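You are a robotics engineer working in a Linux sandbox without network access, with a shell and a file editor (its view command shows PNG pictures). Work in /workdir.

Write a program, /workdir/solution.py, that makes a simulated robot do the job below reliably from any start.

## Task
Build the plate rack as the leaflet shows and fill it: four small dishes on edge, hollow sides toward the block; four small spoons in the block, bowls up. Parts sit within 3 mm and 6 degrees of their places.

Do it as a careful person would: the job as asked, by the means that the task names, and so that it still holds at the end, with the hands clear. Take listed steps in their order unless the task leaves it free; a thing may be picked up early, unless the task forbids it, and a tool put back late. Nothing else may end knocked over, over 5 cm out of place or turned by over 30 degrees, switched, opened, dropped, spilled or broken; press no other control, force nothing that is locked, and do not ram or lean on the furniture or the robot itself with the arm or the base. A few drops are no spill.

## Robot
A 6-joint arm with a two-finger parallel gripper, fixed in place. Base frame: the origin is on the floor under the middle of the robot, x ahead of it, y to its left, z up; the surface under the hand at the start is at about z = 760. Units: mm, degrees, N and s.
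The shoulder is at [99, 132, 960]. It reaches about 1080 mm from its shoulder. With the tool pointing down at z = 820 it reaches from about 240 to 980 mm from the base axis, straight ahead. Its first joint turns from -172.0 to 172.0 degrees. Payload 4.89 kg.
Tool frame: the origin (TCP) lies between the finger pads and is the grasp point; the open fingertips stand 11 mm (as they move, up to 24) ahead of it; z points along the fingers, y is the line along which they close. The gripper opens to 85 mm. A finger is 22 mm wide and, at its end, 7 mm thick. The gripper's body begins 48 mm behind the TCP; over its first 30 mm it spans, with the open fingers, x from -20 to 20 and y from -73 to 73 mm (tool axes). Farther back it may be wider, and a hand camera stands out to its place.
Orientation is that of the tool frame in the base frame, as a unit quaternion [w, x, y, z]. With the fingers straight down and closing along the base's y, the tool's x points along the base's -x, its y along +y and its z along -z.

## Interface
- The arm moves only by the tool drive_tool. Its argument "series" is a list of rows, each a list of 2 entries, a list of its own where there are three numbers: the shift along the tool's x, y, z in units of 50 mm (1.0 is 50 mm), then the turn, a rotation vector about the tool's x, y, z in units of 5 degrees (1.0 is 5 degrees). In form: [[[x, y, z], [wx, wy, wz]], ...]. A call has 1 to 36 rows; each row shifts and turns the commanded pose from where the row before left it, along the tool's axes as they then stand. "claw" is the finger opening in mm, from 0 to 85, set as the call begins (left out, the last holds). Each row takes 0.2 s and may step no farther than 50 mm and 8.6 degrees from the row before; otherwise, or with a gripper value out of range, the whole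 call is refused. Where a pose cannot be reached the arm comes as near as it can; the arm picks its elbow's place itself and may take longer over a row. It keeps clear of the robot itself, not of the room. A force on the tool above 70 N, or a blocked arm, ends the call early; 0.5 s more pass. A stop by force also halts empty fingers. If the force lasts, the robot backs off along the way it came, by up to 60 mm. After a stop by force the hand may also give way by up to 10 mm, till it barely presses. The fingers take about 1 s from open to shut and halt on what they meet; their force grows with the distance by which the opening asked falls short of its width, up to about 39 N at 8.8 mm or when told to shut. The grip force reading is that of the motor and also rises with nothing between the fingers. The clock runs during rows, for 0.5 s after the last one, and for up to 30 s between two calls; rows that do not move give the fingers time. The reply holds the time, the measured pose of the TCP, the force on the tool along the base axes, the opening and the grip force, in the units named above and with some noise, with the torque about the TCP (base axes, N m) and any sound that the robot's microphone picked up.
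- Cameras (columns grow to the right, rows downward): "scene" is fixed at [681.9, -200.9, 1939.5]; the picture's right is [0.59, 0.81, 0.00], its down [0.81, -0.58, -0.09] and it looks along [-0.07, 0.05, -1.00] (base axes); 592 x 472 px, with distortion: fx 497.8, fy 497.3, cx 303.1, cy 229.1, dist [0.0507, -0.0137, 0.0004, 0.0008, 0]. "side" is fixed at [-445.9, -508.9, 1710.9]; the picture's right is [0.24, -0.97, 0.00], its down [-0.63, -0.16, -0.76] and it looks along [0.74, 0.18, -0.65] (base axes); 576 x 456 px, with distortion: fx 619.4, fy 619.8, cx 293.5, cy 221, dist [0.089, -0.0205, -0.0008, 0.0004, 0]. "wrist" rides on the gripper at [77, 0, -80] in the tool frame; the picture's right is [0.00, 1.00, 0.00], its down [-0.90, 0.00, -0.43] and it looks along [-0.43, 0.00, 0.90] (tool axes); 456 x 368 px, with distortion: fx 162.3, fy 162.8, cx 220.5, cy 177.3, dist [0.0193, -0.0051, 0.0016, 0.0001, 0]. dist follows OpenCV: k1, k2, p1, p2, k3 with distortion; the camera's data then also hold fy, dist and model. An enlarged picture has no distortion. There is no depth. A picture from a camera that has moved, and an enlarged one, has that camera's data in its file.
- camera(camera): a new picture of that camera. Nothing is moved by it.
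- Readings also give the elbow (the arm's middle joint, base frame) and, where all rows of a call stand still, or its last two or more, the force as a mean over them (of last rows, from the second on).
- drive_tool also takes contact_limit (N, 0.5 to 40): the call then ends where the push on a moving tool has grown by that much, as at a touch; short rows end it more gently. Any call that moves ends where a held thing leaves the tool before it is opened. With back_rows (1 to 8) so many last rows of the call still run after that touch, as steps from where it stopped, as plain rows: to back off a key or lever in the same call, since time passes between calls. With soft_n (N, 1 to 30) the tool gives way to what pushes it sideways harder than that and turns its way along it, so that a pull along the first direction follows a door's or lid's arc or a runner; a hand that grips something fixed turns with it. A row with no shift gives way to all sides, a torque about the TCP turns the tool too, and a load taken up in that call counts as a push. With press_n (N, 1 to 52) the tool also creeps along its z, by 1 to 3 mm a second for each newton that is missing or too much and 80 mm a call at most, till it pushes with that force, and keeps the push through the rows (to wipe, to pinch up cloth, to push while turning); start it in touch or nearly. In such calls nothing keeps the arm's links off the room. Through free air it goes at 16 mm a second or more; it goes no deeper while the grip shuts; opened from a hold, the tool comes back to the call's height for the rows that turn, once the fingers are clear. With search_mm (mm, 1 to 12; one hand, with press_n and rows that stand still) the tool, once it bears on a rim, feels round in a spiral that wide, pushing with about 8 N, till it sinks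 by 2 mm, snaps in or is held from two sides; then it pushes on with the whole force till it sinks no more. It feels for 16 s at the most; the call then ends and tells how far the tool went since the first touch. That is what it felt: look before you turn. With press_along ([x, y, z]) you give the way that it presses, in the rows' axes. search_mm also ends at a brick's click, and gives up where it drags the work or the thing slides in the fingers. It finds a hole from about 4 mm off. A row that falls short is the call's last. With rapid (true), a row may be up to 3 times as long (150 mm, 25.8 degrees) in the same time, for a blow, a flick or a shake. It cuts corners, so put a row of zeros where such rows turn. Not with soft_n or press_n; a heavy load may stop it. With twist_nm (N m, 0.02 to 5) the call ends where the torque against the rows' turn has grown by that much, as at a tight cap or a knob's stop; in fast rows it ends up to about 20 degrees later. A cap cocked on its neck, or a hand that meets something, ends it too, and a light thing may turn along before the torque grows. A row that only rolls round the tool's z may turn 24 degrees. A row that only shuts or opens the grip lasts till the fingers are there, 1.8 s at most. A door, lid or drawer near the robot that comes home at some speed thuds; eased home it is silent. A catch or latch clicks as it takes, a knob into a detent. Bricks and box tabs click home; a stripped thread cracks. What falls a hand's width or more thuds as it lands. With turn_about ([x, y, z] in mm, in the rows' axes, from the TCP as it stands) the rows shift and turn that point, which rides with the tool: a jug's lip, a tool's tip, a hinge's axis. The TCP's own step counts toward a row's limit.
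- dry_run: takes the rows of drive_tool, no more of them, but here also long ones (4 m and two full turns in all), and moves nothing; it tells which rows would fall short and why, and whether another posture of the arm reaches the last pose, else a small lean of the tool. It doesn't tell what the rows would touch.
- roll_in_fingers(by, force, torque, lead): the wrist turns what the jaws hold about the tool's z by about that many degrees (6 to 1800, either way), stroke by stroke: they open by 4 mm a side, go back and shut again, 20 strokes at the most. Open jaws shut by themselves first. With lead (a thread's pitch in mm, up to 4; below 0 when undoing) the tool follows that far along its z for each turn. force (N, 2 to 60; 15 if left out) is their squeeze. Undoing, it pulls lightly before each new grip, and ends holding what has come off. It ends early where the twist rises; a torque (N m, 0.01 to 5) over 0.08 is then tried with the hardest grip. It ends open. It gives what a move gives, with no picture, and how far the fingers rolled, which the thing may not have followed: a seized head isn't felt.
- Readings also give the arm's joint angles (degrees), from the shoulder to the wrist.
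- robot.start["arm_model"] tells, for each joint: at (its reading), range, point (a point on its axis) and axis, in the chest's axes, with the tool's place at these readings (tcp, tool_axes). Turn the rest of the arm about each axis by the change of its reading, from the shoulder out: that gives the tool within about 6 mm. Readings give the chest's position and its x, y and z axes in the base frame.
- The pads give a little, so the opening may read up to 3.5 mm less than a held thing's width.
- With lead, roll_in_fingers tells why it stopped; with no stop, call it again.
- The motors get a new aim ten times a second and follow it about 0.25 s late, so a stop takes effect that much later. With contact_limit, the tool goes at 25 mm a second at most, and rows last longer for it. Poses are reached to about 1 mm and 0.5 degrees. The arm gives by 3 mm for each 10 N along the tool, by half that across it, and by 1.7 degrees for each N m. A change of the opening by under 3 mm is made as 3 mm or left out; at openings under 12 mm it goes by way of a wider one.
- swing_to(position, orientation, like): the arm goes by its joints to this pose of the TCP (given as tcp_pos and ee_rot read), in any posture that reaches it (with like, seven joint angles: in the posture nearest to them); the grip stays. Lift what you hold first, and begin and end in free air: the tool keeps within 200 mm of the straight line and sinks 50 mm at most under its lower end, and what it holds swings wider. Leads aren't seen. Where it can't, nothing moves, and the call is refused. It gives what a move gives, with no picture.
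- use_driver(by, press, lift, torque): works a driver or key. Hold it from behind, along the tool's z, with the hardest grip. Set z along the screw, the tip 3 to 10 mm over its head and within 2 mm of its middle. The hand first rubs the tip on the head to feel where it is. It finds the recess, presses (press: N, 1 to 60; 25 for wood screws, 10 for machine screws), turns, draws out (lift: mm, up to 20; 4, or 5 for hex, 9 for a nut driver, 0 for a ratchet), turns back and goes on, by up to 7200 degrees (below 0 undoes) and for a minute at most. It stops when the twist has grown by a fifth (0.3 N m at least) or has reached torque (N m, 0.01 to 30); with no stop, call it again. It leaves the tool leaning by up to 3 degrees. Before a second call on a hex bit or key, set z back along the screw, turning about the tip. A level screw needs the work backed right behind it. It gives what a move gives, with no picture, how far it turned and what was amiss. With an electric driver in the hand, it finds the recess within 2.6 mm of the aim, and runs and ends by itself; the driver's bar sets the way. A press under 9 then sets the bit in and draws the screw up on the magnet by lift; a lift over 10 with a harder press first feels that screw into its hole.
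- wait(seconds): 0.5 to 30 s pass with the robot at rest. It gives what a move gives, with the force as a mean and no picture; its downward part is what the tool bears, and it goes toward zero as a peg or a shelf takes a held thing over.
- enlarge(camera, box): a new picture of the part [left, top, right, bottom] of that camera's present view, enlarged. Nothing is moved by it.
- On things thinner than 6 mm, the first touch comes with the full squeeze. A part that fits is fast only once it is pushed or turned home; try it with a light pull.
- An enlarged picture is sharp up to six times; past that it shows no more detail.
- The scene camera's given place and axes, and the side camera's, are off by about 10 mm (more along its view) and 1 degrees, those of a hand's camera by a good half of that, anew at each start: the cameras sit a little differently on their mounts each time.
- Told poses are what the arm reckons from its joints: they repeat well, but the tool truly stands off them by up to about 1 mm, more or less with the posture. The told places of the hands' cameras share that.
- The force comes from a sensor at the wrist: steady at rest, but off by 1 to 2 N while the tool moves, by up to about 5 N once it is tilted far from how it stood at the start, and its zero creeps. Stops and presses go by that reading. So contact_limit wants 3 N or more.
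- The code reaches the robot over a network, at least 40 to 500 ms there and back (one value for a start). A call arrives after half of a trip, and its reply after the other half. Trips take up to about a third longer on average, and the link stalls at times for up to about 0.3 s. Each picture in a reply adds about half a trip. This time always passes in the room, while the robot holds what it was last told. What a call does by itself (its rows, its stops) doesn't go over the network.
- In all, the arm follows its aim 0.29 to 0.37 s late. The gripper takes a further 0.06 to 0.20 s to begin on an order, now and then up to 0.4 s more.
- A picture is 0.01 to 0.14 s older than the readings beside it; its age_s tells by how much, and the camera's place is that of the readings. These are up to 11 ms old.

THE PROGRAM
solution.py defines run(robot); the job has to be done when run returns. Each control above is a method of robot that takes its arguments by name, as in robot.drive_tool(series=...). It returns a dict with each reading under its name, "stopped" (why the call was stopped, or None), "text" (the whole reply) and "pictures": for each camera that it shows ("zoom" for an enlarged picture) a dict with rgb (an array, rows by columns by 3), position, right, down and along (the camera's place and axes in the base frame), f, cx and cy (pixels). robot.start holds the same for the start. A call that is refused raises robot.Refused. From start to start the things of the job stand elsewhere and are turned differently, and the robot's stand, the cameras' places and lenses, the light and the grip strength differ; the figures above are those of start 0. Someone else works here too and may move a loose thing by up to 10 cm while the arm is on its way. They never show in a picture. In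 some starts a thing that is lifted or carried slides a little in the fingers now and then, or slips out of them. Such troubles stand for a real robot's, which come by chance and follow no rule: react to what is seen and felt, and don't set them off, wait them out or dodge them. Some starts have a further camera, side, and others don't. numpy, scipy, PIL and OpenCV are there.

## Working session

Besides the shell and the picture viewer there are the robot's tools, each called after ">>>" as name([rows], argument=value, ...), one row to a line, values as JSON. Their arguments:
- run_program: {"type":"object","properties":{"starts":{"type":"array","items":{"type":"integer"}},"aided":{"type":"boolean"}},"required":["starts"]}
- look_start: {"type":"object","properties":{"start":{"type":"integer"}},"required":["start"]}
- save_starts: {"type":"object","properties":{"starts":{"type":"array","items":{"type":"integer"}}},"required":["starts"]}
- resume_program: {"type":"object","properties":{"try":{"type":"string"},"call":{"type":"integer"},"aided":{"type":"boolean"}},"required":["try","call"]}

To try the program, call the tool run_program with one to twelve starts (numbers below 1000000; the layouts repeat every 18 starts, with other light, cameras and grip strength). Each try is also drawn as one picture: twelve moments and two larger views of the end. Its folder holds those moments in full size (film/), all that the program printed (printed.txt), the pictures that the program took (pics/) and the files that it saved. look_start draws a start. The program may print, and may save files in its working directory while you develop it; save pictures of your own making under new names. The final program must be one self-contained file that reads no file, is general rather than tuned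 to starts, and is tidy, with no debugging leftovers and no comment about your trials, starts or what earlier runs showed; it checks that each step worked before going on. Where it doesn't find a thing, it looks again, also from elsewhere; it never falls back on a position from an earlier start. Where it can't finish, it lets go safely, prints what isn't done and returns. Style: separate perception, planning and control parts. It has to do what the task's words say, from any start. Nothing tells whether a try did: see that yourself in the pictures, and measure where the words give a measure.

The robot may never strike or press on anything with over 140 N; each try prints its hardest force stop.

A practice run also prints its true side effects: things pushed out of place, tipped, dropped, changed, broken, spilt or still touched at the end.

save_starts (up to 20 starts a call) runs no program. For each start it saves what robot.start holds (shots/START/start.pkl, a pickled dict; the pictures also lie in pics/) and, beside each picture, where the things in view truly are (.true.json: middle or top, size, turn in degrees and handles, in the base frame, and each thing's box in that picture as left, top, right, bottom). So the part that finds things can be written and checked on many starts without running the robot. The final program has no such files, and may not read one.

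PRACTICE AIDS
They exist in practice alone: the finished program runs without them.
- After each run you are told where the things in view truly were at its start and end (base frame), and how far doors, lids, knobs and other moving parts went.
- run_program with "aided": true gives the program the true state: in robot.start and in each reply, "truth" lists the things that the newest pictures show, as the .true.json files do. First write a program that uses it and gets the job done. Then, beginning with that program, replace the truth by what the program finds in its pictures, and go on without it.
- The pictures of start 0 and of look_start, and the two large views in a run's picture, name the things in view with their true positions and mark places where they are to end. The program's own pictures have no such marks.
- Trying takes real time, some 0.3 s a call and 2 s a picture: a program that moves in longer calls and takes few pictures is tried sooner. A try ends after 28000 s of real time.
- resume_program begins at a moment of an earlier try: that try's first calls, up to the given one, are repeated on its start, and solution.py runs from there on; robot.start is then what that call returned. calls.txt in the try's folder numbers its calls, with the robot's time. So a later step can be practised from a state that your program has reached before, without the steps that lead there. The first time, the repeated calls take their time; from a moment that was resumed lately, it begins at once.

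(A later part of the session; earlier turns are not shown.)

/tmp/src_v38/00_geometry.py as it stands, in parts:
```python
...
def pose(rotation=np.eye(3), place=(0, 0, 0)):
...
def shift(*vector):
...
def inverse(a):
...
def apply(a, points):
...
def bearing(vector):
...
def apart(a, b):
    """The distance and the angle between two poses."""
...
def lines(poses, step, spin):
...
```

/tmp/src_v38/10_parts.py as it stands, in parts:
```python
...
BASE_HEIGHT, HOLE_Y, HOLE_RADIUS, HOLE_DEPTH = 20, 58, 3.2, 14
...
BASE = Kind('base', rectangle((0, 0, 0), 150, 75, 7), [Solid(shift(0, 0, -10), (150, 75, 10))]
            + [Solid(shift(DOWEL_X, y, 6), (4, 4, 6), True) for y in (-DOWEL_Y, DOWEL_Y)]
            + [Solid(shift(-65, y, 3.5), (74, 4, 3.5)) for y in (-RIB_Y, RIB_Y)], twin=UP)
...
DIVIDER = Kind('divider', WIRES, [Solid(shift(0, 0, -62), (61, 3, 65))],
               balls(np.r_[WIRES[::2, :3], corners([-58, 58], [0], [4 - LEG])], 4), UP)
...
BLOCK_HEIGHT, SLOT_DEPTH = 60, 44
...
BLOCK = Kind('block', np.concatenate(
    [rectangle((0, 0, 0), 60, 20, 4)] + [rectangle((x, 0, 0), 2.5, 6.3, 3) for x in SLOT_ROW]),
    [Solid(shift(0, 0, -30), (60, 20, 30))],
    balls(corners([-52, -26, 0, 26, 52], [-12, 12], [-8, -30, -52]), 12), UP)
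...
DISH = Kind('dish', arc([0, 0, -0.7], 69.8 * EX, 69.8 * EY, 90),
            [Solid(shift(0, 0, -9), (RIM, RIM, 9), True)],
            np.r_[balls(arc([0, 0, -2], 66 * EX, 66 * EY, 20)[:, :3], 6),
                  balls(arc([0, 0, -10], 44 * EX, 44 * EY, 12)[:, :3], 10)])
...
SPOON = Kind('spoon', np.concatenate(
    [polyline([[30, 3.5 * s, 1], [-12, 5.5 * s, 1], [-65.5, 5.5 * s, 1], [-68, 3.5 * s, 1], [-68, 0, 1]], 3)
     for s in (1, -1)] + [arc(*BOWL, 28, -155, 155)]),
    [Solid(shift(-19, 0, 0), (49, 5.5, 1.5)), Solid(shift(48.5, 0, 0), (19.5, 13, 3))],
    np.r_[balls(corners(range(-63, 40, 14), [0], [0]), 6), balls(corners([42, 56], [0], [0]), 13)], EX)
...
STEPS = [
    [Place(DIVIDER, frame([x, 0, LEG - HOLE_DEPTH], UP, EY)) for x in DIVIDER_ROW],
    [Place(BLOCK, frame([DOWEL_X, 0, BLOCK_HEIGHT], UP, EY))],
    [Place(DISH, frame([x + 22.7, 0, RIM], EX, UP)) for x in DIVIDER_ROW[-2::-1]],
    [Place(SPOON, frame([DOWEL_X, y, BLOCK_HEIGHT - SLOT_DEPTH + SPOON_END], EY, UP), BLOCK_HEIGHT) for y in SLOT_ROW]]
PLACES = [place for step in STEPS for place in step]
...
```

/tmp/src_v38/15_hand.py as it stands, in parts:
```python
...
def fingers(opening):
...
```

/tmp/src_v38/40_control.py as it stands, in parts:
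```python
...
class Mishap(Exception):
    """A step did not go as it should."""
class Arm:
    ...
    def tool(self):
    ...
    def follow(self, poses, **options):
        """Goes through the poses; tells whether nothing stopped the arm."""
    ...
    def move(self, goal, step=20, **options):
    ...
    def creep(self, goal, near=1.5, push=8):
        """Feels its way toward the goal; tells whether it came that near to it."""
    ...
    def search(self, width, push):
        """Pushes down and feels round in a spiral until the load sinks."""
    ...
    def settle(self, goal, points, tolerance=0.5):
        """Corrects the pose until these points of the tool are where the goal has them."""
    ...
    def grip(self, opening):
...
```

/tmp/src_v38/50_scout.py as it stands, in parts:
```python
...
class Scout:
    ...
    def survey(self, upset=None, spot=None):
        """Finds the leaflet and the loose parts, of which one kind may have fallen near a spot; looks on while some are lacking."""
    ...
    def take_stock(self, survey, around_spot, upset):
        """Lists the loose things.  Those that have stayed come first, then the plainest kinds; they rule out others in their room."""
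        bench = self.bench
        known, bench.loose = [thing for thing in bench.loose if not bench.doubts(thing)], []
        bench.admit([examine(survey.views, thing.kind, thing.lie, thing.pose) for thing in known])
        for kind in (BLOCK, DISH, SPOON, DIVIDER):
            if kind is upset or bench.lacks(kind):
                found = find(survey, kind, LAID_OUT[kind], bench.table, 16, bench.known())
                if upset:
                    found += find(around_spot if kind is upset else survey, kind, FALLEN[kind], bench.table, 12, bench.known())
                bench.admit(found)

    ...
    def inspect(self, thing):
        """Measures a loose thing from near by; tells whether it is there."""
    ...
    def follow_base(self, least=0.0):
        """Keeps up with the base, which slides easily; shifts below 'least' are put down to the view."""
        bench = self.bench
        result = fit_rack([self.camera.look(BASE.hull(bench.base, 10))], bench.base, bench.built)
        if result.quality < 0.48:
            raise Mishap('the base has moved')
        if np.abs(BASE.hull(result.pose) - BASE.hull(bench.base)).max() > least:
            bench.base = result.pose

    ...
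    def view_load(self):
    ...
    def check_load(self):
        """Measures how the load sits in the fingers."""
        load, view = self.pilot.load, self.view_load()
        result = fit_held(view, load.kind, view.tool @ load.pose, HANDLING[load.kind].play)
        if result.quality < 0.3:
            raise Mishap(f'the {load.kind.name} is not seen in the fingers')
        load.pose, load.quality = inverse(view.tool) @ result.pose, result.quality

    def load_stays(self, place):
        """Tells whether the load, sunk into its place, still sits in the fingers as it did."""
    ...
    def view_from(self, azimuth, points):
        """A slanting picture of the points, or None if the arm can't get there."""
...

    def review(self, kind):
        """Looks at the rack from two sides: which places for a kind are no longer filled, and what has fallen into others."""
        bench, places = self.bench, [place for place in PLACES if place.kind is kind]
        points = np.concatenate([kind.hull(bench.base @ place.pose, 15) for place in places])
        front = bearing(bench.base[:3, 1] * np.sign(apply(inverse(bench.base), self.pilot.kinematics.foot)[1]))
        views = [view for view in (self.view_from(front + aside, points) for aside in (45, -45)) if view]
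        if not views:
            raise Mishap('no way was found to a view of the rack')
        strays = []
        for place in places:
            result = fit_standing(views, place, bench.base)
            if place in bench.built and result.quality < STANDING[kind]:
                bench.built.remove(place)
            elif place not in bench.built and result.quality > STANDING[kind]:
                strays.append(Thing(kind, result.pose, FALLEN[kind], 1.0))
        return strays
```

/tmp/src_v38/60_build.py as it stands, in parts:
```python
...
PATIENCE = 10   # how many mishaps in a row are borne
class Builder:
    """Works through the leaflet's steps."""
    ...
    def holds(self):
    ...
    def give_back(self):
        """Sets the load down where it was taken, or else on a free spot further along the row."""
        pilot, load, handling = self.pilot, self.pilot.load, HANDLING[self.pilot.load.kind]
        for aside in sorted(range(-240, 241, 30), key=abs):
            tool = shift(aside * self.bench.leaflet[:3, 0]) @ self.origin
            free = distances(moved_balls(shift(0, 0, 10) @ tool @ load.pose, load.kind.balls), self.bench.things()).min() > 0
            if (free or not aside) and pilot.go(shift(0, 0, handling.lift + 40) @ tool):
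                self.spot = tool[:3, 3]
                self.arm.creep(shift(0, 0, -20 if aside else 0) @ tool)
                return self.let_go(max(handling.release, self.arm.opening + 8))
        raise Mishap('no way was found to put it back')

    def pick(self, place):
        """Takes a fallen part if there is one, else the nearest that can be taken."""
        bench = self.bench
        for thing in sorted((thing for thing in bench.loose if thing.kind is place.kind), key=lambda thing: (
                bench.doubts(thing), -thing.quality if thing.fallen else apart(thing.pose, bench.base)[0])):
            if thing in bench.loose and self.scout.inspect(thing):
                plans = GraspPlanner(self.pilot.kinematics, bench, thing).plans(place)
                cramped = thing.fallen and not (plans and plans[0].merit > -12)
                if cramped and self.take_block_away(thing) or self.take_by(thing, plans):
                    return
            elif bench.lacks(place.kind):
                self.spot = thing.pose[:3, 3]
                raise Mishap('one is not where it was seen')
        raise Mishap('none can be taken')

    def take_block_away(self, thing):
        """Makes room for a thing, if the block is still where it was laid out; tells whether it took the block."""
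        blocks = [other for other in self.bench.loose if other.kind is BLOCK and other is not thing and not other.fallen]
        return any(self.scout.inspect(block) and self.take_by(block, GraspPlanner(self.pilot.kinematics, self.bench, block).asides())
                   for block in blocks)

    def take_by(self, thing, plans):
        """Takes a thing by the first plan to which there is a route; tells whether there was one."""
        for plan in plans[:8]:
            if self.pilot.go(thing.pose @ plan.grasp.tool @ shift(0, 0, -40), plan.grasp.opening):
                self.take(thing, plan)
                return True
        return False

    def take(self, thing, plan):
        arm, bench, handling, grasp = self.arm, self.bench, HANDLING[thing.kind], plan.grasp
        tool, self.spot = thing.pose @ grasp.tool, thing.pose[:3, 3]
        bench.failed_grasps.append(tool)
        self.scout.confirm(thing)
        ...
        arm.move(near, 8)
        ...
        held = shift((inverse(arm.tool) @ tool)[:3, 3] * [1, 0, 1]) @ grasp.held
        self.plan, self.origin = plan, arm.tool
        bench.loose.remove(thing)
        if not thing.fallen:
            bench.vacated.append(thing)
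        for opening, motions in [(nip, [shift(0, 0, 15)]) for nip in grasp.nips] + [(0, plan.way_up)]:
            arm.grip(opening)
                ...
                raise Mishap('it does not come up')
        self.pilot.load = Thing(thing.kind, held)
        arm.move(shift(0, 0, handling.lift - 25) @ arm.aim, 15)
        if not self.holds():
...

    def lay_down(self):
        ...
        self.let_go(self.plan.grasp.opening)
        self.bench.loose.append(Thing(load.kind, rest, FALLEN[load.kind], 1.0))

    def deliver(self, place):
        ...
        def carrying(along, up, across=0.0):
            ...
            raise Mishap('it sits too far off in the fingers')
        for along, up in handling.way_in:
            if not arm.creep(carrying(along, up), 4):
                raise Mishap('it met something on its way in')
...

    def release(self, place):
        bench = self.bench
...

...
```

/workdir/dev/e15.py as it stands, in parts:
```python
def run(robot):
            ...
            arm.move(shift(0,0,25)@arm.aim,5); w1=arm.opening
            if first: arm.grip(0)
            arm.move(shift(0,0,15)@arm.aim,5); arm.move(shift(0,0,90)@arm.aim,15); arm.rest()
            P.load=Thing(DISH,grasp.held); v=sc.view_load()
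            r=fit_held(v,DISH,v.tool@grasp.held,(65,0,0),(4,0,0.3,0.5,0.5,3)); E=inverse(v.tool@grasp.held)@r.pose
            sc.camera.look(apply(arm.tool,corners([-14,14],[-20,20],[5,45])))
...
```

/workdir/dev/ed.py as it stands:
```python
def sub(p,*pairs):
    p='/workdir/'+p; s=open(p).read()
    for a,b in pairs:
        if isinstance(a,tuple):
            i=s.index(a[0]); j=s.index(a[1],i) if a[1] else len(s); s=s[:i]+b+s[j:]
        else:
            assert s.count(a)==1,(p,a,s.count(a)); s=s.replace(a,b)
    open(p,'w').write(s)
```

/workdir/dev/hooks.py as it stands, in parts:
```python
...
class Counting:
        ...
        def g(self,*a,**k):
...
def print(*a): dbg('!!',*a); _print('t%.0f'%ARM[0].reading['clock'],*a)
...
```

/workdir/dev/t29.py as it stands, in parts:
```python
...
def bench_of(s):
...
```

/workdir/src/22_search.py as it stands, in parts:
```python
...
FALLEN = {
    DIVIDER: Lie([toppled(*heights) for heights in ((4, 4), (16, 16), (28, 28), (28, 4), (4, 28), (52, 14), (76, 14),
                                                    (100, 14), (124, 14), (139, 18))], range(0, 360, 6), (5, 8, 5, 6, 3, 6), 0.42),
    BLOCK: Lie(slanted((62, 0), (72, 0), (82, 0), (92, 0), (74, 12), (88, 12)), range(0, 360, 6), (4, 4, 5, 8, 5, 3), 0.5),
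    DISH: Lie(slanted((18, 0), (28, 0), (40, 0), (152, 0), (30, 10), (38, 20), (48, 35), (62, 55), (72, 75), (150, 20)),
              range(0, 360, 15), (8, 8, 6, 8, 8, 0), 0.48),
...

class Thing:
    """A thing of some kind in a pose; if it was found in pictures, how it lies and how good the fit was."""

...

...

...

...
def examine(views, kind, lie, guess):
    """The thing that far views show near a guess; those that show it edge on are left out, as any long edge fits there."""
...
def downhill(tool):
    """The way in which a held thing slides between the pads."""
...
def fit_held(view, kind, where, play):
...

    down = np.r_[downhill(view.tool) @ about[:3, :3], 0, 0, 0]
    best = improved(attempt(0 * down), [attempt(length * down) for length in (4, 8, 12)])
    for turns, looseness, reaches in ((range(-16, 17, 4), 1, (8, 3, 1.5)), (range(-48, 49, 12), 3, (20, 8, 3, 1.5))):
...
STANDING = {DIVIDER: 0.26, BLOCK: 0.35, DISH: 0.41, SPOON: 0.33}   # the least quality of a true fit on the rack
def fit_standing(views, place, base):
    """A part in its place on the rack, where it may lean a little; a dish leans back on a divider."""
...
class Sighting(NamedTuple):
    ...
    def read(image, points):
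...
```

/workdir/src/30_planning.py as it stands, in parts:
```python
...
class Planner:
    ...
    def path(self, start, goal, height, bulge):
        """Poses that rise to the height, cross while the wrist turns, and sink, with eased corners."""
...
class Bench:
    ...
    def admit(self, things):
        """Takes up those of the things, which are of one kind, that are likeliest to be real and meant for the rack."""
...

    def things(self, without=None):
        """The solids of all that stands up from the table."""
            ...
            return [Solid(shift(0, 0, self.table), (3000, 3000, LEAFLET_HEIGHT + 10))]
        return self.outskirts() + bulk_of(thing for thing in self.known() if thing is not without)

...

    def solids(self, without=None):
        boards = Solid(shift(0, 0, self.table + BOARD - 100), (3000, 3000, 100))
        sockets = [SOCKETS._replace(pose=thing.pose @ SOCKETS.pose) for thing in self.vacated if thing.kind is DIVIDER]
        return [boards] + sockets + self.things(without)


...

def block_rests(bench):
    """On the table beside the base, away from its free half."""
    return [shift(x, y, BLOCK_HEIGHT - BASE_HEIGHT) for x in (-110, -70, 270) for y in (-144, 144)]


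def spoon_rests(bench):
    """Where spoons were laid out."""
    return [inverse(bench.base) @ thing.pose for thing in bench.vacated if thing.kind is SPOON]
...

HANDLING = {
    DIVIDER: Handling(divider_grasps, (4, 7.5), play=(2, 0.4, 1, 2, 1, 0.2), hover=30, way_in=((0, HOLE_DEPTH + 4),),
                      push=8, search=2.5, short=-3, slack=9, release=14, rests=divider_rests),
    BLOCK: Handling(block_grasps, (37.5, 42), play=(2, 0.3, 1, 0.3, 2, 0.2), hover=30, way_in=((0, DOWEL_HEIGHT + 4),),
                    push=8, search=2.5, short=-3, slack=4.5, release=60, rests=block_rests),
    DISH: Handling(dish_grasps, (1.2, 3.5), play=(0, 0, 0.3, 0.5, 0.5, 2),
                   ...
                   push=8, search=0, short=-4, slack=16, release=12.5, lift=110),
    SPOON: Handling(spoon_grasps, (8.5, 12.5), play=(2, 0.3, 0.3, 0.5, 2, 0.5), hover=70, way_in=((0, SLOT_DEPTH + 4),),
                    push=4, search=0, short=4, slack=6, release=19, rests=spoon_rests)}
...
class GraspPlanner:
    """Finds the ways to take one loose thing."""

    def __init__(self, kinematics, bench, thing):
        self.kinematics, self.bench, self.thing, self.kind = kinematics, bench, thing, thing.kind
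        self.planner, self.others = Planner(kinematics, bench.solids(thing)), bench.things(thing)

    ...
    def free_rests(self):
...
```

View /workdir/pics/a.png

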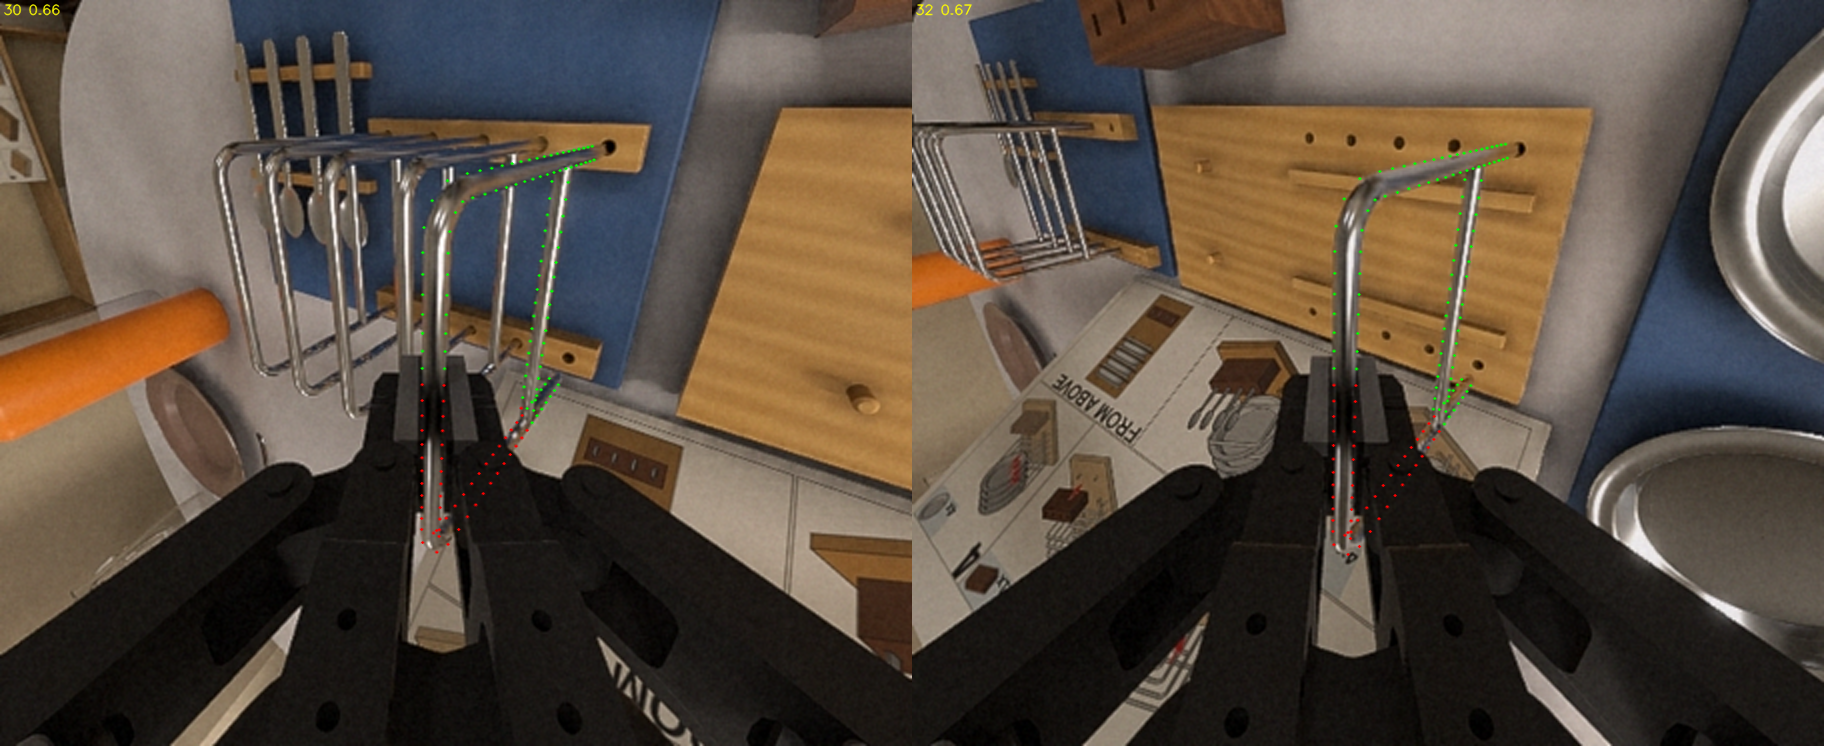

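```bash
cd /workdir; python3 - <<'E'
import sys; sys.path.insert(0,'dev')
from ed import sub
sub('src/22_search.py',
("about[:3, :3], 0, 0, 0]\n","about[:3, :3], 0, 0, 0] * (play > 0)\n"))
sub('src/50_scout.py',
("""        if result.quality < 0.48:
            raise Mishap('the base has moved')
        if np.abs(BASE.hull(result.pose) - BASE.hull(bench.base)).max() > least:
""","""        moved = np.abs(BASE.hull(result.pose) - BASE.hull(bench.base)).max()
        if result.quality < (0.48 if moved > 2 else 0.3):
            raise Mishap('the base has moved')
        if moved > least:
"""),
("""        bench.admit([examine(survey.views, thing.kind, thing.lie, thing.pose) for thing in known])
""","""        bench.admit([thing if thing.quality == SURE else examine(survey.views, thing.kind, thing.lie, thing.pose) for thing in known])
"""),
(("    def review(self, kind):",None),'''    def review(self, kind):
        """Looks at the rack from two sides, and from others while a part is missed.

        The places for that kind which are no longer filled become free; what has fallen into free ones is returned.
        """
        bench, places = self.bench, [place for place in PLACES if place.kind is kind]
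        points = np.concatenate([kind.hull(bench.base @ place.pose, 15) for place in places])
        front = bearing(bench.base[:3, 1] * np.sign(apply(inverse(bench.base), self.pilot.kinematics.foot)[1]))
        seen, looked = {}, False
        for asides in ((45, -45), (75, -20), (20, -75)):
            views = [view for view in (self.view_from(front + aside, points) for aside in asides) if view]
            for place in places if views else []:
                result, looked = fit_standing(views, place, bench.base), True
                if result.quality > STANDING[kind]:
                    seen.setdefault(place, result.pose)
            if looked and all(place in seen for place in places if place in bench.built):
                break
        if not looked:
            raise Mishap('no way was found to a view of the rack')
        bench.built = [place for place in bench.built if place in seen or place.kind is not kind]
        return [Thing(kind, where, FALLEN[kind], SURE) for place, where in seen.items() if place not in bench.built]
'''))
sub('src/22_search.py',
('''class Thing:
''','''SURE = 1.0  # the quality of a thing that was laid down or seen on the rack


class Thing:
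'''))
sub('src/60_build.py',
("""            tool = shift(aside * self.bench.leaflet[:3, 0]) @ self.origin
""","""            tool = shift(aside * self.bench.leaflet[:3, 0]) @ self.origin @ inverse(load.pose)
"""),
("self.plan, self.origin = plan, arm.tool\n","self.plan, self.origin = plan, arm.tool @ held\n"),
(("        for opening, motions in [(nip","        self.pilot.load = Thing"),'''        arm.grip(0)
        if not arm.follow(lines([arm.aim] + [motion @ arm.aim for motion in plan.way_up], 5, 3), contact_limit=12):
            raise Mishap('it does not come up')
'''),
("FALLEN[load.kind], 1.0))","FALLEN[load.kind], SURE))"),
(("                plans = GraspPlanner(self.pilot.kinematics, bench, thing).plans(place)","            elif bench.lacks"),'''                plans = GraspPlanner(self.pilot.kinematics, bench, thing).plans(place)
                if self.make_room(thing, place, plans[0].merit if plans else -np.inf) or self.take_by(thing, plans):
                    return
'''),
(("    def take_block_away","    def take_by"),'''    def make_room(self, thing, place, merit):
        """Takes the block away from where it was laid out, if it hems in a fallen thing; tells whether it did."""
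        bench, kinematics = self.bench, self.pilot.kinematics
        blocks = [other for other in bench.loose if other.kind is BLOCK and other is not thing and not other.fallen]
        if not blocks or not thing.fallen or merit > -12:
            return False
        plans = GraspPlanner(kinematics, bench, thing, blocks[0]).plans(place)
        return bool(plans) and plans[0].merit > merit + 10 and self.scout.inspect(blocks[0]) \\
            and self.take_by(blocks[0], GraspPlanner(kinematics, bench, blocks[0]).asides())

'''),
(("        for along, up in handling.way_in:\n","    def release("),'''        for along, up in handling.way_in[:-1]:
            if not arm.creep(carrying(along, up), 4):
                raise Mishap('it met something on its way in')
        up = handling.way_in[-1][1]
        for across in (0, 0, 1.5, -1.5, 3, -3) if place.kind is SPOON else (0, 0, 0, 0):
            if self.lower(carrying(0, up, across), carrying(0, handling.short, across)) and self.scout.load_stays(place):
                return
            arm.move(shift(0, 0, carrying(0, up + 2)[2, 3] - arm.aim[2, 3]) @ arm.aim, 6)
            if handling.search:
                self.scout.follow_base()
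                base = self.bench.base
            self.scout.check_load()
        raise Mishap('it does not go in')

    def lower(self, over, goal):
        """Feels the load down from just over its seat; tells whether it went in.  One that touches early has slid in the fingers."""
        arm, load, handling = self.arm, self.pilot.load, HANDLING[self.pilot.load.kind]
        if arm.creep(over, 2):
            hull = load.kind.hull(load.pose)
            arm.settle(over, hull[np.argsort(apply(over, hull)[:, 2])[:4]])
            if not arm.creep(goal, handling.slack, handling.push) and handling.search:
                arm.search(handling.search, handling.push)
        if not self.holds():
            raise Mishap('it has left the fingers')
        early, down = arm.tool[2, 3] - over[2, 3] + OVER, downhill(arm.tool)
        if early > 20:
            raise Mishap('it met something on its way in')
        if early > 2:
            load.pose = inverse(arm.tool) @ shift(min(early / -down[2], 15) * down) @ arm.tool @ load.pose
        return apart(arm.tool, goal)[0] < handling.slack

'''))
sub('src/50_scout.py',
('''        load, view = self.pilot.load, self.view_load()
        where = view.tool @ load.pose
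        rows''','''        if place.kind is DISH:
            return True
        load, view = self.pilot.load, self.view_load()
        where = view.tool @ load.pose
        rows'''))
sub('src/30_planning.py',
("HANDLING = {\n","OVER = 4    # how far over the mouth of its seat a part is brought before it is felt down\nHANDLING = {\n"),
("HOLE_DEPTH + 4)","HOLE_DEPTH + OVER)"),("DOWEL_HEIGHT + 4)","DOWEL_HEIGHT + OVER)"),("SLOT_DEPTH + 4)","SLOT_DEPTH + OVER)"),
("    def things(self, without=None):","    def things(self, *without):"),
("if thing is not without)","if thing not in without)"),
("    def solids(self, without=None):","    def solids(self, *without):"),
("self.things(without)\n","self.things(*without)\n"),
('''    """Finds the ways to take one loose thing."""

    def __init__(self, kinematics, bench, thing):''','''    """Finds the ways to take one loose thing, as if some others were gone."""

    def __init__(self, kinematics, bench, thing, *gone):'''),
("bench.solids(thing)), bench.things(thing)","bench.solids(thing, *gone)), bench.things(thing, *gone)"))
E
sed -n '/def deliver/,/def release/p' src/60_build.py; grep -n "creep" runs/034_start44/debug.txt | sed -n 1,60p | cut -c1-110
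```

```text
    def deliver(self, place):
        arm, load, handling, base = self.arm, self.pilot.load, HANDLING[place.kind], self.bench.base

        def carrying(along, up, across=0.0):
            return base @ shift(along, across, up) @ self.plan.goal @ inverse(load.pose)

        along, up = handling.way_in[0]
        if not self.pilot.go(carrying(along, handling.hover)):
            raise Mishap('no way was found to carry it')
        if place.kind is SPOON:
            base = self.scout.sight_slots()
        else:
            self.scout.follow_base(3 if place.kind is DISH else 0)
            base = self.bench.base
        self.scout.check_load()
        if Planner(self.pilot.kinematics, self.bench.solids()).clearance(carrying(0, 0)) < -15:
            raise Mishap('it sits too far off in the fingers')
        for along, up in handling.way_in[:-1]:
            if not arm.creep(carrying(along, up), 4):
                raise Mishap('it met something on its way in')
        up = handling.way_in[-1][1]
        for across in (0, 0, 1.5, -1.5, 3, -3) if place.kind is SPOON else (0, 0, 0, 0):
            if self.lower(carrying(0, up, across), carrying(0, handling.short, across)) and self.scout.load_stays(place):
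                return
            arm.move(shift(0, 0, carrying(0, up + 2)[2, 3] - arm.aim[2, 3]) @ arm.aim, 6)
            if handling.search:
                self.scout.follow_base()
                base = self.bench.base
            self.scout.check_load()
        raise Mishap('it does not go in')

    def lower(self, over, goal):
        """Feels the load down from just over its seat; tells whether it went in.  One that touches early has slid in the fingers."""
        arm, load, handling = self.arm, self.pilot.load, HANDLING[self.pilot.load.kind]
        if arm.creep(over, 2):
            hull = load.kind.hull(load.pose)
            arm.settle(over, hull[np.argsort(apply(over, hull)[:, 2])[:4]])
            if not arm.creep(goal, handling.slack, handling.push) and handling.search:
                arm.search(handling.search, handling.push)
        if not self.holds():
            raise Mishap('it has left the fingers')
        early, down = arm.tool[2, 3] - over[2, 3] + OVER, downhill(arm.tool)
        if early > 20:
            raise Mishap('it met something on its way in')
        if early > 2:
            load.pose = inverse(arm.tool) @ shift(min(early / -down[2], 15) * down) @ arm.tool @ load.pose
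        return apart(arm.tool, goal)[0] < handling.slack

    def release(self, place):
8:t205   creep True [-0.38 -0.02 -0.38] F [2.2, 0.1, -0.2]
14:t223   creep True [-0.99  0.93 -0.75] F [2.7, -0.4, -0.6]
15:t233   creep True [ 0.21 -0.27  1.65] F [2.5, -0.3, 0.2]
25:t293   creep True [-0.04  0.15  0.42] F [1.5, -0.2, -0.1]
31:t311   creep True [ 0.43 -0.68  0.29] F [1.9, -0.2, -0.5]
32:t319   creep True [0.43 0.22 2.09] F [1.1, 0.1, 2.7]
42:t377   creep True [ 0.69 -0.14  0.96] F [1.9, 0.0, -0.1]
48:t395   creep True [-0.06  0.41  0.63] F [1.8, -0.3, -0.6]
49:t405   creep True [0.14 0.01 1.73] F [1.6, -0.7, 0.4]
59:t463   creep True [0.07 0.48 0.32] F [1.6, -0.3, 0.3]
65:t481   creep True [ 0.47 -0.05  0.78] F [1.4, -0.4, -0.7]
66:t492   creep False [ 0.77  0.05 15.98] F [1.9, -0.4, -0.8]
77:t570   creep True [ 0.25 -0.16 -0.01] F [1.4, -0.1, 0.5]
83:t588   creep True [-0.72  0.38 -0.17] F [1.8, -0.2, -0.7]
84:t598   creep True [0.18 0.48 2.73] F [0.4, 1.1, 4.8]
94:t655   creep True [-0.02  0.02 -0.16] F [-0.1, 0.0, 0.4]
100:t673   creep True [-0.11  0.02 -0.06] F [-0.3, 0.1, -0.8]
101:t677   creep True [-0.01 -0.58  3.84] F [-0.1, 0.0, -1.0]
111:t735   creep True [ 0.36  0.16 -0.64] F [2.8, -0.5, 1.3]
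119:t770   creep True [ 0.37 -0.04 -0.62] F [-0.3, 0.2, -0.1]
120:t773   creep True [ 0.57 -0.34 -0.12] F [-0.3, -0.1, -0.1]
121:t776   creep True [-0.03 -0.59 -0.62] F [0.3, 0.1, -0.6]
122:t784   creep True [ 1.22 -1.45  0.28] F [0.3, -0.3, -0.3]
123:t786   creep True [ 0.99 -1.09  1.18] F [0.0, -0.1, -0.3]
124:t795   creep True [-0.11  0.31  5.08] F [-0.1, 0.2, 0.8]
132:t854   creep True [-0.07 -0.89 -0.04] F [3.1, -0.1, 1.7]
140:t887   creep True [-0.16 -0.01  0.16] F [-0.1, -0.1, -0.4]
141:t890   creep True [-0.26 -0.11  0.16] F [0.1, 0.0, 0.0]
142:t893   creep True [-0.46  0.14 -0.04] F [0.6, 0.1, -0.5]
143:t901   creep True [-0.41  0.39  1.76] F [-0.1, 0.1, 0.1]
144:t903   creep True [-0.73  0.45  1.36] F [-0.5, -0.3, -0.3]
145:t913   creep True [-0.43  0.15  2.76] F [0.2, -0.5, 0.4]
153:t963   creep True [ 0.53 -0.52 -0.1 ] F [3.1, -0.2, 1.3]
161:t992   creep True [ 0.56 -1.13 -1.1 ] F [-0.1, -0.4, 0.0]
162:t995   creep True [ 0.56 -1.23 -0.8 ] F [-0.2, 0.1, -0.1]
163:t998   creep True [ 0.06 -1.28 -0.9 ] F [0.7, 0.1, -0.6]
164:t1006   creep True [ 0.81 -1.43  0.5 ] F [-0.2, 0.2, -0.2]
165:t1008   creep True [ 0.38 -2.08  0.3 ] F [-0.3, 0.2, -0.3]
166:t1018   creep True [ 0.28 -0.48  3.  ] F [-0.1, -0.2, 0.4]
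174:t1071   creep True [ 0.12 -0.53 -0.05] F [1.3, -0.4, 1.5]
182:t1102   creep True [ 0.41  0.44 -0.62] F [-0.2, 0.0, -0.6]
183:t1105   creep True [-0.19  0.84 -0.92] F [0.0, -0.2, -0.1]
184:t1108   creep True [-0.09  0.69 -1.42] F [0.6, 0.2, -0.7]
185:t1116   creep True [ 1.26 -0.06  0.18] F [0.2, 0.3, -0.5]
186:t1119   creep True [0.73 0.29 0.08] F [0.1, -0.3, -0.8]
187:t1128   creep True [ 0.13 -0.41  2.18] F [0.4, 0.2, 0.9]
195:t1178   creep True [ 2.84 -2.45  3.24] F [-2.1, -0.3, -1.0]
201:t1198   creep True [ 0.2  -0.93 -0.11] F [1.6, -0.2, 1.3]
202:t1210   creep True [0.7  0.07 0.89] F [1.3, -0.2, 1.6]
211:t1266   creep True [0.61 0.03 1.  ] F [-2.0, -0.4, -1.0]
217:t1288   creep True [ 0.57 -0.99  0.28] F [1.9, -0.3, 1.9]
218:t1299   creep True [ 0.67 -0.89 -0.82] F [1.3, -0.2, 1.5]
227:t1361   creep True [ 0.61 -0.22  0.67] F [-2.1, -0.2, -0.8]
233:t1382   creep True [ 0.77 -0.74  0.74] F [1.5, 0.1, 1.8]
234:t1390   creep True [ 0.67  0.46 -0.66] F [1.8, -0.5, 1.3]
244:t1473   creep True [ 0.14 -0.14  0.28] F [-1.8, 0.0, -1.0]
250:t1495   creep True [ 0.74 -0.37  0.65] F [1.7, -0.3, 1.6]
251:t1506   creep True [0.34 0.43 0.75] F [1.7, -0.3, 1.3]
```

```bash
cd /workdir; python3 - <<'E'
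import sys; sys.path.insert(0,'dev')
from ed import sub
sub('src/60_build.py',
("        if arm.creep(over, 2):\n","        arm.creep(over)\n        if arm.tool[2, 3] < over[2, 3] + 2:\n"),
("        if early > 2:\n","        if early > 2 and down[2] < -0.3:\n"))
open('dev/x8.py','w').write('''
_t=Builder.take
def take(self,thing,plan):
    if thing.kind is not DISH and not thing.fallen and RNG.random()<0.8:
        s=RNG.uniform(3,{DIVIDER:12,BLOCK:10,SPOON:13}[thing.kind]); g=plan.grasp; print('SLIDE made',thing.kind.name,round(s,1))
        plan=plan._replace(grasp=g._replace(tool=shift(s,0,0)@g.tool if thing.kind is SPOON else g.tool@shift(0,0,-s)))
    _t(self,thing,plan)
Builder.take=take
SKIP=True; PATIENCE=4
''')
E
cat > dev/t52.py <<'E'
exec(open('dev/t29.py').read().split("if __name__=='__main__':\n  print")[0])
for s in range(int(sys.argv[1]),18,2):
    K,b,o=bench_of(s); D=sorted([t for t in b.loose if t.kind is DIVIDER],key=lambda t:t.pose[:3,3]@U)
    blk=[t for t in b.loose if t.kind is BLOCK][0]; print(s,'block',(inverse(b.base)@blk.pose)[:2,3].round(),end=' ')
    G=GraspPlanner(K,b,blk); A=G.asides(); rests=G.free_rests(); print('aside',A and ('%.0f'%A[0].merit,A[0].goal[:2,3]),end=' ')
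    for p,t in zip(STEPS[0],D): b.built.append(p); b.loose.remove(t); b.vacated.append(t)
    for r in rests:
        blk.pose=b.base@r; P=GraspPlanner(K,b,blk).plans(STEPS[1][0]); print('|',r[:2,3],'v%.0f'%((blk.pose[:3,3]-o)@V),P and '%.0f'%P[0].merit,end=' ')
    print(flush=True)
E
(python3 dev/t52.py 0 > /tmp/a.txt & python3 dev/t52.py 1 > /tmp/b.txt; wait); cat /tmp/a.txt /tmp/b.txt
```

```text
0 block [224. -97.] aside ('-6', array([ 270., -144.])) | [-110. -144.] v-170 20 | [ -70. -144.] v-167 18 | [ 270. -144.] v-143 26 
2 block [289. -43.] aside [] | [-110. -144.] v-160 20 | [ -70. -144.] v-167 18 | [ 270. -144.] v-220 26 
4 block [  83. -144.] aside ('26', array([-110., -144.])) | [-110. -144.] v-144 20 | [ -70. -144.] v-144 18 | [ 270. -144.] v-144 26 
6 block [  96. -137.] aside ('26', array([ -70., -144.])) | [-110. -144.] v-144 20 | [ -70. -144.] v-144 18 | [ 270. -144.] v-144 26 
8 block [  88. -127.] aside ('26', array([ -70., -144.])) | [-110. -144.] v-144 20 | [ -70. -144.] v-144 18 | [ 270. -144.] v-144 26 
10 block [  57. -146.] aside ('25', array([ -70., -144.])) | [-110. -144.] v-144 20 | [ -70. -144.] v-144 18 | [ 270. -144.] v-144 26 
12 block [ 237. -109.] aside ('10', array([ 270., -144.])) | [-110. -144.] v-191 20 | [ -70. -144.] v-188 17 | [ 270. -144.] v-158 26 
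14 block [ 218. -115.] aside ('18', array([ 270., -144.])) | [-110. -144.] v-149 20 | [ -70. -144.] v-151 18 | [ 270. -144.] v-169 26 
16 block [ 255. -104.] aside [] | [-110. -144.] v-169 20 | [ -70. -144.] v-169 18 | [ 270. -144.] v-163 26 
1 block [279. -88.] aside [] | [-110. -144.] v-159 20 | [ -70. -144.] v-161 18 | [ 270. -144.] v-178 26 
3 block [ 157. -129.] aside ('26', array([ -70., -144.])) | [-110. -144.] v-145 20 | [ -70. -144.] v-145 18 | [ 270. -144.] v-145 26 
5 block [ 251. -115.] aside ('21', array([ 270., -144.])) | [-110. -144.] v-152 20 | [ -70. -144.] v-153 18 | [ 270. -144.] v-165 26 
7 block [ 232. -143.] aside ('21', array([ -70., -144.])) | [-110. -144.] v-144 20 | [ -70. -144.] v-144 18 | [ 270. -144.] v-144 26 
9 block [ -55. -146.] aside ('26', array([-110., -144.])) | [-110. -144.] v-144 20 | [ -70. -144.] v-144 18 | [ 270. -144.] v-144 26 
11 block [ 180. -115.] aside ('22', array([ 270., -144.])) | [-110. -144.] v-149 20 | [ -70. -144.] v-150 18 | [ 270. -144.] v-156 26 
13 block [292. -89.] aside ('27', array([ -70., -144.])) | [-110. -144.] v-159 20 | [ -70. -144.] v-163 18 | [ 270. -144.] v-192 26 
15 block [263. -96.] aside [] | [-110. -144.] v-165 20 | [ -70. -144.] v-165 18 | [ 270. -144.] v-171 26 
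17 block [ 267. -121.] aside [] | [-110. -144.] v-159 20 | [ -70. -144.] v-158 18 | [ 270. -144.] v-146 26 
```

```bash
cd /workdir; python3 - <<'E'
import sys; sys.path.insert(0,'dev')
from ed import sub
sub('src/30_planning.py',
(('def block_rests','def spoon_rests'),'''def block_rests(bench):
    """Beside the base, away from its free half, and not so far in front of the leaflet that the table may end there."""
    rests = [shift(x, y, BLOCK_HEIGHT - BASE_HEIGHT) for x in (-110, -70, 270) for y in (-140, 140)]
    return [rest for rest in rests if (inverse(bench.leaflet) @ bench.base @ rest)[1, 3] > -255]


'''))
E
(python3 dev/t52.py 0 > /tmp/a.txt & python3 dev/t52.py 1 > /tmp/b.txt; wait); cat /tmp/a.txt /tmp/b.txt; dev/mk.sh dev/x8.py
```

```text
0 block [224. -97.] aside ('-6', array([ 270., -140.])) | [-110. -140.] v-166 16 | [ -70. -140.] v-163 14 | [ 270. -140.] v-139 26 
2 block [289. -43.] aside [] | [-110. -140.] v-156 16 | [ -70. -140.] v-163 14 
4 block [  83. -144.] aside ('26', array([-110., -140.])) | [-110. -140.] v-140 16 | [ -70. -140.] v-140 14 | [ 270. -140.] v-140 26 
6 block [  96. -137.] aside ('26', array([ -70., -140.])) | [-110. -140.] v-140 16 | [ -70. -140.] v-140 14 | [ 270. -140.] v-140 26 
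8 block [  88. -127.] aside ('26', array([ -70., -140.])) | [-110. -140.] v-140 16 | [ -70. -140.] v-140 14 | [ 270. -140.] v-140 26 
10 block [  57. -146.] aside ('25', array([ -70., -140.])) | [-110. -140.] v-140 16 | [ -70. -140.] v-140 14 | [ 270. -140.] v-140 26 
12 block [ 237. -109.] aside ('10', array([ 270., -140.])) | [ 270. -140.] v-154 26 
14 block [ 218. -115.] aside ('18', array([ 270., -140.])) | [-110. -140.] v-145 16 | [ -70. -140.] v-147 14 | [ 270. -140.] v-165 26 
16 block [ 255. -104.] aside [] | [-110. -140.] v-165 16 | [ -70. -140.] v-165 14 | [ 270. -140.] v-159 26 
1 block [279. -88.] aside [] | [-110. -140.] v-155 16 | [ -70. -140.] v-157 14 
3 block [ 157. -129.] aside ('26', array([ -70., -140.])) | [-110. -140.] v-141 16 | [ -70. -140.] v-141 14 | [ 270. -140.] v-141 26 
5 block [ 251. -115.] aside ('21', array([ 270., -140.])) | [-110. -140.] v-148 16 | [ -70. -140.] v-149 14 | [ 270. -140.] v-161 26 
7 block [ 232. -143.] aside ('21', array([ -70., -140.])) | [-110. -140.] v-140 16 | [ -70. -140.] v-140 14 | [ 270. -140.] v-140 26 
9 block [ -55. -146.] aside ('26', array([-110., -140.])) | [-110. -140.] v-140 16 | [ -70. -140.] v-140 14 | [ 270. -140.] v-140 26 
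11 block [ 180. -115.] aside ('22', array([ 270., -140.])) | [-110. -140.] v-145 16 | [ -70. -140.] v-146 14 | [ 270. -140.] v-152 26 
13 block [292. -89.] aside ('27', array([ -70., -140.])) | [-110. -140.] v-155 16 | [ -70. -140.] v-159 14 
15 block [263. -96.] aside [] | [-110. -140.] v-161 16 | [ -70. -140.] v-161 14 | [ 270. -140.] v-167 26 
17 block [ 267. -121.] aside [] | [-110. -140.] v-155 16 | [ -70. -140.] v-154 14 | [ 270. -140.] v-142 26 
```

>>> run_program(starts=[32,39,22,43], aided=true)

```text
start 32: the program ran to its end; ended at 1918 s after 1104 calls; force stops 0; side effects: none; picture: runs/039_start32/film.png
truly, at the start (base frame, mm): plate rack base middle [571.0, -263.0, 776.0], turned -138.0 degrees; wire divider middle [429.0, -420.0, 833.0], turned -135.0 degrees; wire divider middle [406.0, -442.0, 833.0], turned -135.0 degrees; wire divider middle [384.0, -465.0, 833.0], turned -135.0 degrees; wire divider middle [361.0, -487.0, 833.0], turned -135.0 degrees; wire divider middle [338.0, -510.0, 833.0], turned -135.0 degrees; small steel dish middle [825.0, 89.0, 777.0], turned 49.0 degrees; small steel dish middle [717.0, -37.0, 777.0], turned 49.0 degrees; small steel dish middle [1008.0, 22.0, 777.0], turned -136.0 degrees; small steel dish middle [843.0, -145.0, 777.0], turned 49.0 degrees; spoon block middle [332.0, -323.0, 798.0], turned -40.0 degrees; small steel spoon middle [283.0, -499.0, 778.0], turned -135.0 degrees; small steel spoon middle [260.0, -522.0, 778.0], turned -135.0 degrees; small steel spoon middle [238.0, -545.0, 778.0], turned -135.0 degrees; small steel spoon middle [215.0, -567.0, 778.0], turned -135.0 degrees; small blue board middle [315.0, -477.0, 771.0], turned -135.0 degrees
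truly, at the end (base frame, mm): plate rack base middle [618.0, -237.0, 780.0], turned -135.0 degrees; wire divider middle [703.0, -152.0, 838.0], turned -135.0 degrees; wire divider middle [682.0, -173.0, 838.0], turned 45.0 degrees; wire divider middle [534.0, -267.0, 785.0], turned 51.0 degrees; wire divider middle [359.0, -489.0, 833.0], turned -135.0 degrees; wire divider middle [338.0, -511.0, 833.0], turned -135.0 degrees; small steel dish middle [826.0, 90.0, 777.0], turned 49.0 degrees; small steel dish middle [746.0, -14.0, 786.0], turned 173.0 degrees; small steel dish middle [1008.0, 22.0, 777.0], turned -136.0 degrees; small steel dish middle [843.0, -145.0, 777.0], turned 49.0 degrees; spoon block middle [332.0, -323.0, 798.0], turned -40.0 degrees; small steel spoon middle [283.0, -499.0, 778.0], turned -135.0 degrees; small steel spoon middle [260.0, -522.0, 778.0], turned -135.0 degrees; small steel spoon middle [238.0, -545.0, 778.0], turned -135.0 degrees; small steel spoon middle [215.0, -567.0, 778.0], turned -135.0 degrees; plate rack leaflet middle [661.0, -449.0, 893.0], turned -135.0 degrees
t303 SLIDE made divider 10.8
t455 Divider: one is not in its place.
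t642 Divider: the fingers met something beside it.
t831 Divider: the fingers met something beside it.
t1215 SLIDE made divider 8.6
t1392 Divider: it does not go in.
t1480 Divider: the base has moved.
t1525 Divider: the base has moved.
t1767 Divider: no way was found to lay it down.
t1888 Divider: the base has moved.
t1918 Not done, since a divider could not be set in. Not on the rack: 3 x divider, 1 x block, 4 x dish, 4 x spoon.

start 39: the program ran to its end; ended at 2015 s after 1497 calls; force stops 0; side effects: none; picture: runs/039_start39/film.png
truly, at the start (base frame, mm): plate rack base middle [544.0, -233.0, 776.0], turned -135.0 degrees; wire divider middle [394.0, -384.0, 833.0], turned -135.0 degrees; wire divider middle [371.0, -407.0, 833.0], turned -135.0 degrees; wire divider middle [348.0, -429.0, 833.0], turned -135.0 degrees; wire divider middle [326.0, -452.0, 833.0], turned -135.0 degrees; wire divider middle [303.0, -475.0, 833.0], turned -135.0 degrees; small steel dish middle [811.0, 118.0, 777.0], turned 46.0 degrees; small steel dish middle [696.0, -1.0, 777.0], turned 46.0 degrees; small steel dish middle [986.0, -35.0, 777.0], turned -113.0 degrees; small steel dish middle [838.0, -145.0, 777.0], turned 53.0 degrees; spoon block middle [342.0, -253.0, 796.0], turned -66.0 degrees; small steel spoon middle [248.0, -464.0, 778.0], turned -135.0 degrees; small steel spoon middle [225.0, -487.0, 778.0], turned -135.0 degrees; small steel spoon middle [202.0, -509.0, 778.0], turned -135.0 degrees; small steel spoon middle [180.0, -532.0, 778.0], turned -135.0 degrees; plate rack leaflet middle [626.0, -413.0, 893.0], turned -135.0 degrees
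truly, at the end (base frame, mm): plate rack base middle [546.0, -231.0, 776.0], turned -135.0 degrees; wire divider middle [636.0, -140.0, 831.0], turned -135.0 degrees; wire divider middle [614.0, -162.0, 831.0], turned -135.0 degrees; wire divider middle [593.0, -183.0, 831.0], turned -135.0 degrees; wire divider middle [572.0, -204.0, 831.0], turned -135.0 degrees; wire divider middle [547.0, -230.0, 831.0], turned -135.0 degrees; small steel dish middle [607.0, -170.0, 849.0], turned -43.0 degrees; small steel dish middle [563.0, -213.0, 849.0], turned -35.0 degrees; small steel dish middle [627.0, -148.0, 849.0], turned 137.0 degrees; small steel dish middle [584.0, -190.0, 850.0], turned -39.0 degrees; spoon block middle [483.0, -296.0, 810.0], turned -135.0 degrees; small steel spoon middle [517.0, -331.0, 864.0], turned -135.0 degrees; small steel spoon middle [496.0, -308.0, 864.0], turned -135.0 degrees; small steel spoon middle [474.0, -288.0, 864.0], turned -135.0 degrees; small steel spoon middle [453.0, -266.0, 864.0], turned -135.0 degrees; plate rack leaflet middle [626.0, -413.0, 893.0], turned -135.0 degrees
t163 SLIDE made divider 10.3
t248 SLIDE made divider 5.3
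t361 Divider: it is not in the fingers as it should be.
t507 SLIDE made divider 11.7
t601 SLIDE made divider 7.0
t763 SLIDE made block 5.9
t1240 SLIDE made spoon 6.7
t1324 SLIDE made spoon 11.1
t1410 Spoon: it does not go in.
t1500 Spoon: it does not go in.
t1597 Spoon: it does not go in.
t1844 SLIDE made spoon 5.6
t1934 SLIDE made spoon 10.5

start 22: the program ran to its end; ended at 2498 s after 1765 calls; force stops 0; side effects: none; picture: runs/039_start22/film.png
truly, at the start (base frame, mm): plate rack base middle [650.0, -340.0, 776.0], turned -135.0 degrees; wire divider middle [500.0, -490.0, 833.0], turned -135.0 degrees; wire divider middle [477.0, -513.0, 833.0], turned -135.0 degrees; wire divider middle [454.0, -536.0, 833.0], turned -135.0 degrees; wire divider middle [432.0, -558.0, 833.0], turned -135.0 degrees; wire divider middle [409.0, -581.0, 833.0], turned -135.0 degrees; small steel dish middle [926.0, 21.0, 777.0], turned 43.0 degrees; small steel dish middle [804.0, -92.0, 777.0], turned 43.0 degrees; small steel dish middle [1085.0, -74.0, 777.0], turned -145.0 degrees; small steel dish middle [957.0, -231.0, 777.0], turned 52.0 degrees; spoon block middle [491.0, -296.0, 790.0], turned 101.0 degrees; small steel spoon middle [353.0, -570.0, 778.0], turned -135.0 degrees; small steel spoon middle [331.0, -593.0, 778.0], turned -135.0 degrees; small steel spoon middle [308.0, -615.0, 778.0], turned -135.0 degrees; small steel spoon middle [286.0, -638.0, 778.0], turned -135.0 degrees
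truly, at the end (base frame, mm): plate rack base middle [651.0, -340.0, 776.0], turned -136.0 degrees; wire divider middle [738.0, -254.0, 831.0], turned -136.0 degrees; wire divider middle [721.0, -271.0, 831.0], turned -136.0 degrees; wire divider middle [699.0, -292.0, 831.0], turned -136.0 degrees; wire divider middle [678.0, -313.0, 831.0], turned -136.0 degrees; wire divider middle [652.0, -338.0, 831.0], turned -136.0 degrees; small steel dish middle [710.0, -279.0, 849.0], turned -41.0 degrees; small steel dish middle [668.0, -320.0, 850.0], turned -42.0 degrees; small steel dish middle [1103.0, -194.0, 775.0], turned -109.0 degrees; small steel dish middle [690.0, -300.0, 849.0], turned -44.0 degrees; spoon block middle [586.0, -402.0, 810.0], turned 44.0 degrees; small steel spoon middle [620.0, -438.0, 864.0], turned -136.0 degrees; small steel spoon middle [599.0, -416.0, 864.0], turned -136.0 degrees; small steel spoon middle [579.0, -394.0, 864.0], turned -136.0 degrees; small steel spoon middle [557.0, -372.0, 864.0], turned -136.0 degrees; plate rack leaflet middle [732.0, -520.0, 893.0], turned -135.0 degrees
t166 SLIDE made divider 8.4
t284 SLIDE made divider 3.6
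t373 SLIDE made divider 11.9
t563 SLIDE made divider 10.4
t644 SLIDE made block 9.8
t1069 Dish: it does not come up.
t1232 Dish: the dish is not seen in the fingers.
t1280 Dish: it met something on its way in.
t1312 Dish: the arm was stopped: stopped in row 21: the held thing left the tool; the commanded pose is now the measured one.
t1479 Dish: the fingers met something beside it.
t1479 SKIP a dish could not be set in
t1501 SLIDE made spoon 10.9
t1587 SLIDE made spoon 6.3
t1668 SLIDE made spoon 8.5
t1758 Spoon: it does not go in.
t1855 Spoon: it does not go in.
t1950 SLIDE made spoon 11.6
t2045 Spoon: it does not go in.
t2151 Spoon: it does not go in.
t2258 Spoon: it does not go in.

start 43: the program ran to its end; ended at 1751 s after 1061 calls; force stops 0; side effects: none; picture: runs/039_start43/film.png
truly, at the start (base frame, mm): plate rack base middle [580.0, -269.0, 776.0], turned -135.0 degrees; wire divider middle [429.0, -420.0, 833.0], turned -135.0 degrees; wire divider middle [406.0, -442.0, 833.0], turned -135.0 degrees; wire divider middle [384.0, -465.0, 833.0], turned -135.0 degrees; wire divider middle [361.0, -487.0, 833.0], turned -135.0 degrees; wire divider middle [338.0, -510.0, 833.0], turned -135.0 degrees; small steel dish middle [852.0, 81.0, 777.0], turned 40.0 degrees; small steel dish middle [724.0, -25.0, 777.0], turned 40.0 degrees; small steel dish middle [1025.0, -78.0, 777.0], turned -34.0 degrees; small steel dish middle [831.0, -153.0, 777.0], turned 40.0 degrees; spoon block middle [315.0, -332.0, 798.0], turned -64.0 degrees; small steel spoon middle [283.0, -499.0, 778.0], turned -135.0 degrees; small steel spoon middle [260.0, -522.0, 778.0], turned -135.0 degrees; small steel spoon middle [238.0, -545.0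, 778.0], turned -135.0 degrees; small steel spoon middle [215.0, -567.0, 778.0], turned -135.0 degrees; large blue board middle [841.0, -36.0, 764.0], turned -140.0 degrees
truly, at the end (base frame, mm): plate rack base middle [580.0, -269.0, 776.0], turned -136.0 degrees; wire divider middle [671.0, -180.0, 831.0], turned -136.0 degrees; wire divider middle [650.0, -201.0, 831.0], turned -136.0 degrees; wire divider middle [628.0, -222.0, 831.0], turned -136.0 degrees; wire divider middle [607.0, -243.0, 831.0], turned -136.0 degrees; wire divider middle [583.0, -266.0, 831.0], turned -136.0 degrees; small steel dish middle [643.0, -210.0, 850.0], turned -43.0 degrees; small steel dish middle [621.0, -232.0, 850.0], turned -43.0 degrees; small steel dish middle [663.0, -188.0, 849.0], turned -64.0 degrees; small steel dish middle [597.0, -250.0, 849.0], turned -39.0 degrees; spoon block middle [515.0, -333.0, 810.0], turned 44.0 degrees; small steel spoon middle [548.0, -366.0, 864.0], turned -135.0 degrees; small steel spoon middle [528.0, -346.0, 864.0], turned -136.0 degrees; small steel spoon middle [507.0, -325.0, 864.0], turned -136.0 degrees; small steel spoon middle [484.0, -301.0, 864.0], turned -136.0 degrees; plate rack leaflet middle [661.0, -449.0, 893.0], turned -135.0 degrees
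t189 SLIDE made divider 4.3
t281 SLIDE made divider 10.0
t389 SLIDE made divider 8.3
t494 SLIDE made divider 7.7
t719 SLIDE made block 8.1
t1254 SLIDE made spoon 8.6
t1364 SLIDE made spoon 7.6
t1451 SLIDE made spoon 13.0
t1541 Spoon: it does not go in.
t1677 SLIDE made spoon 9.7
```

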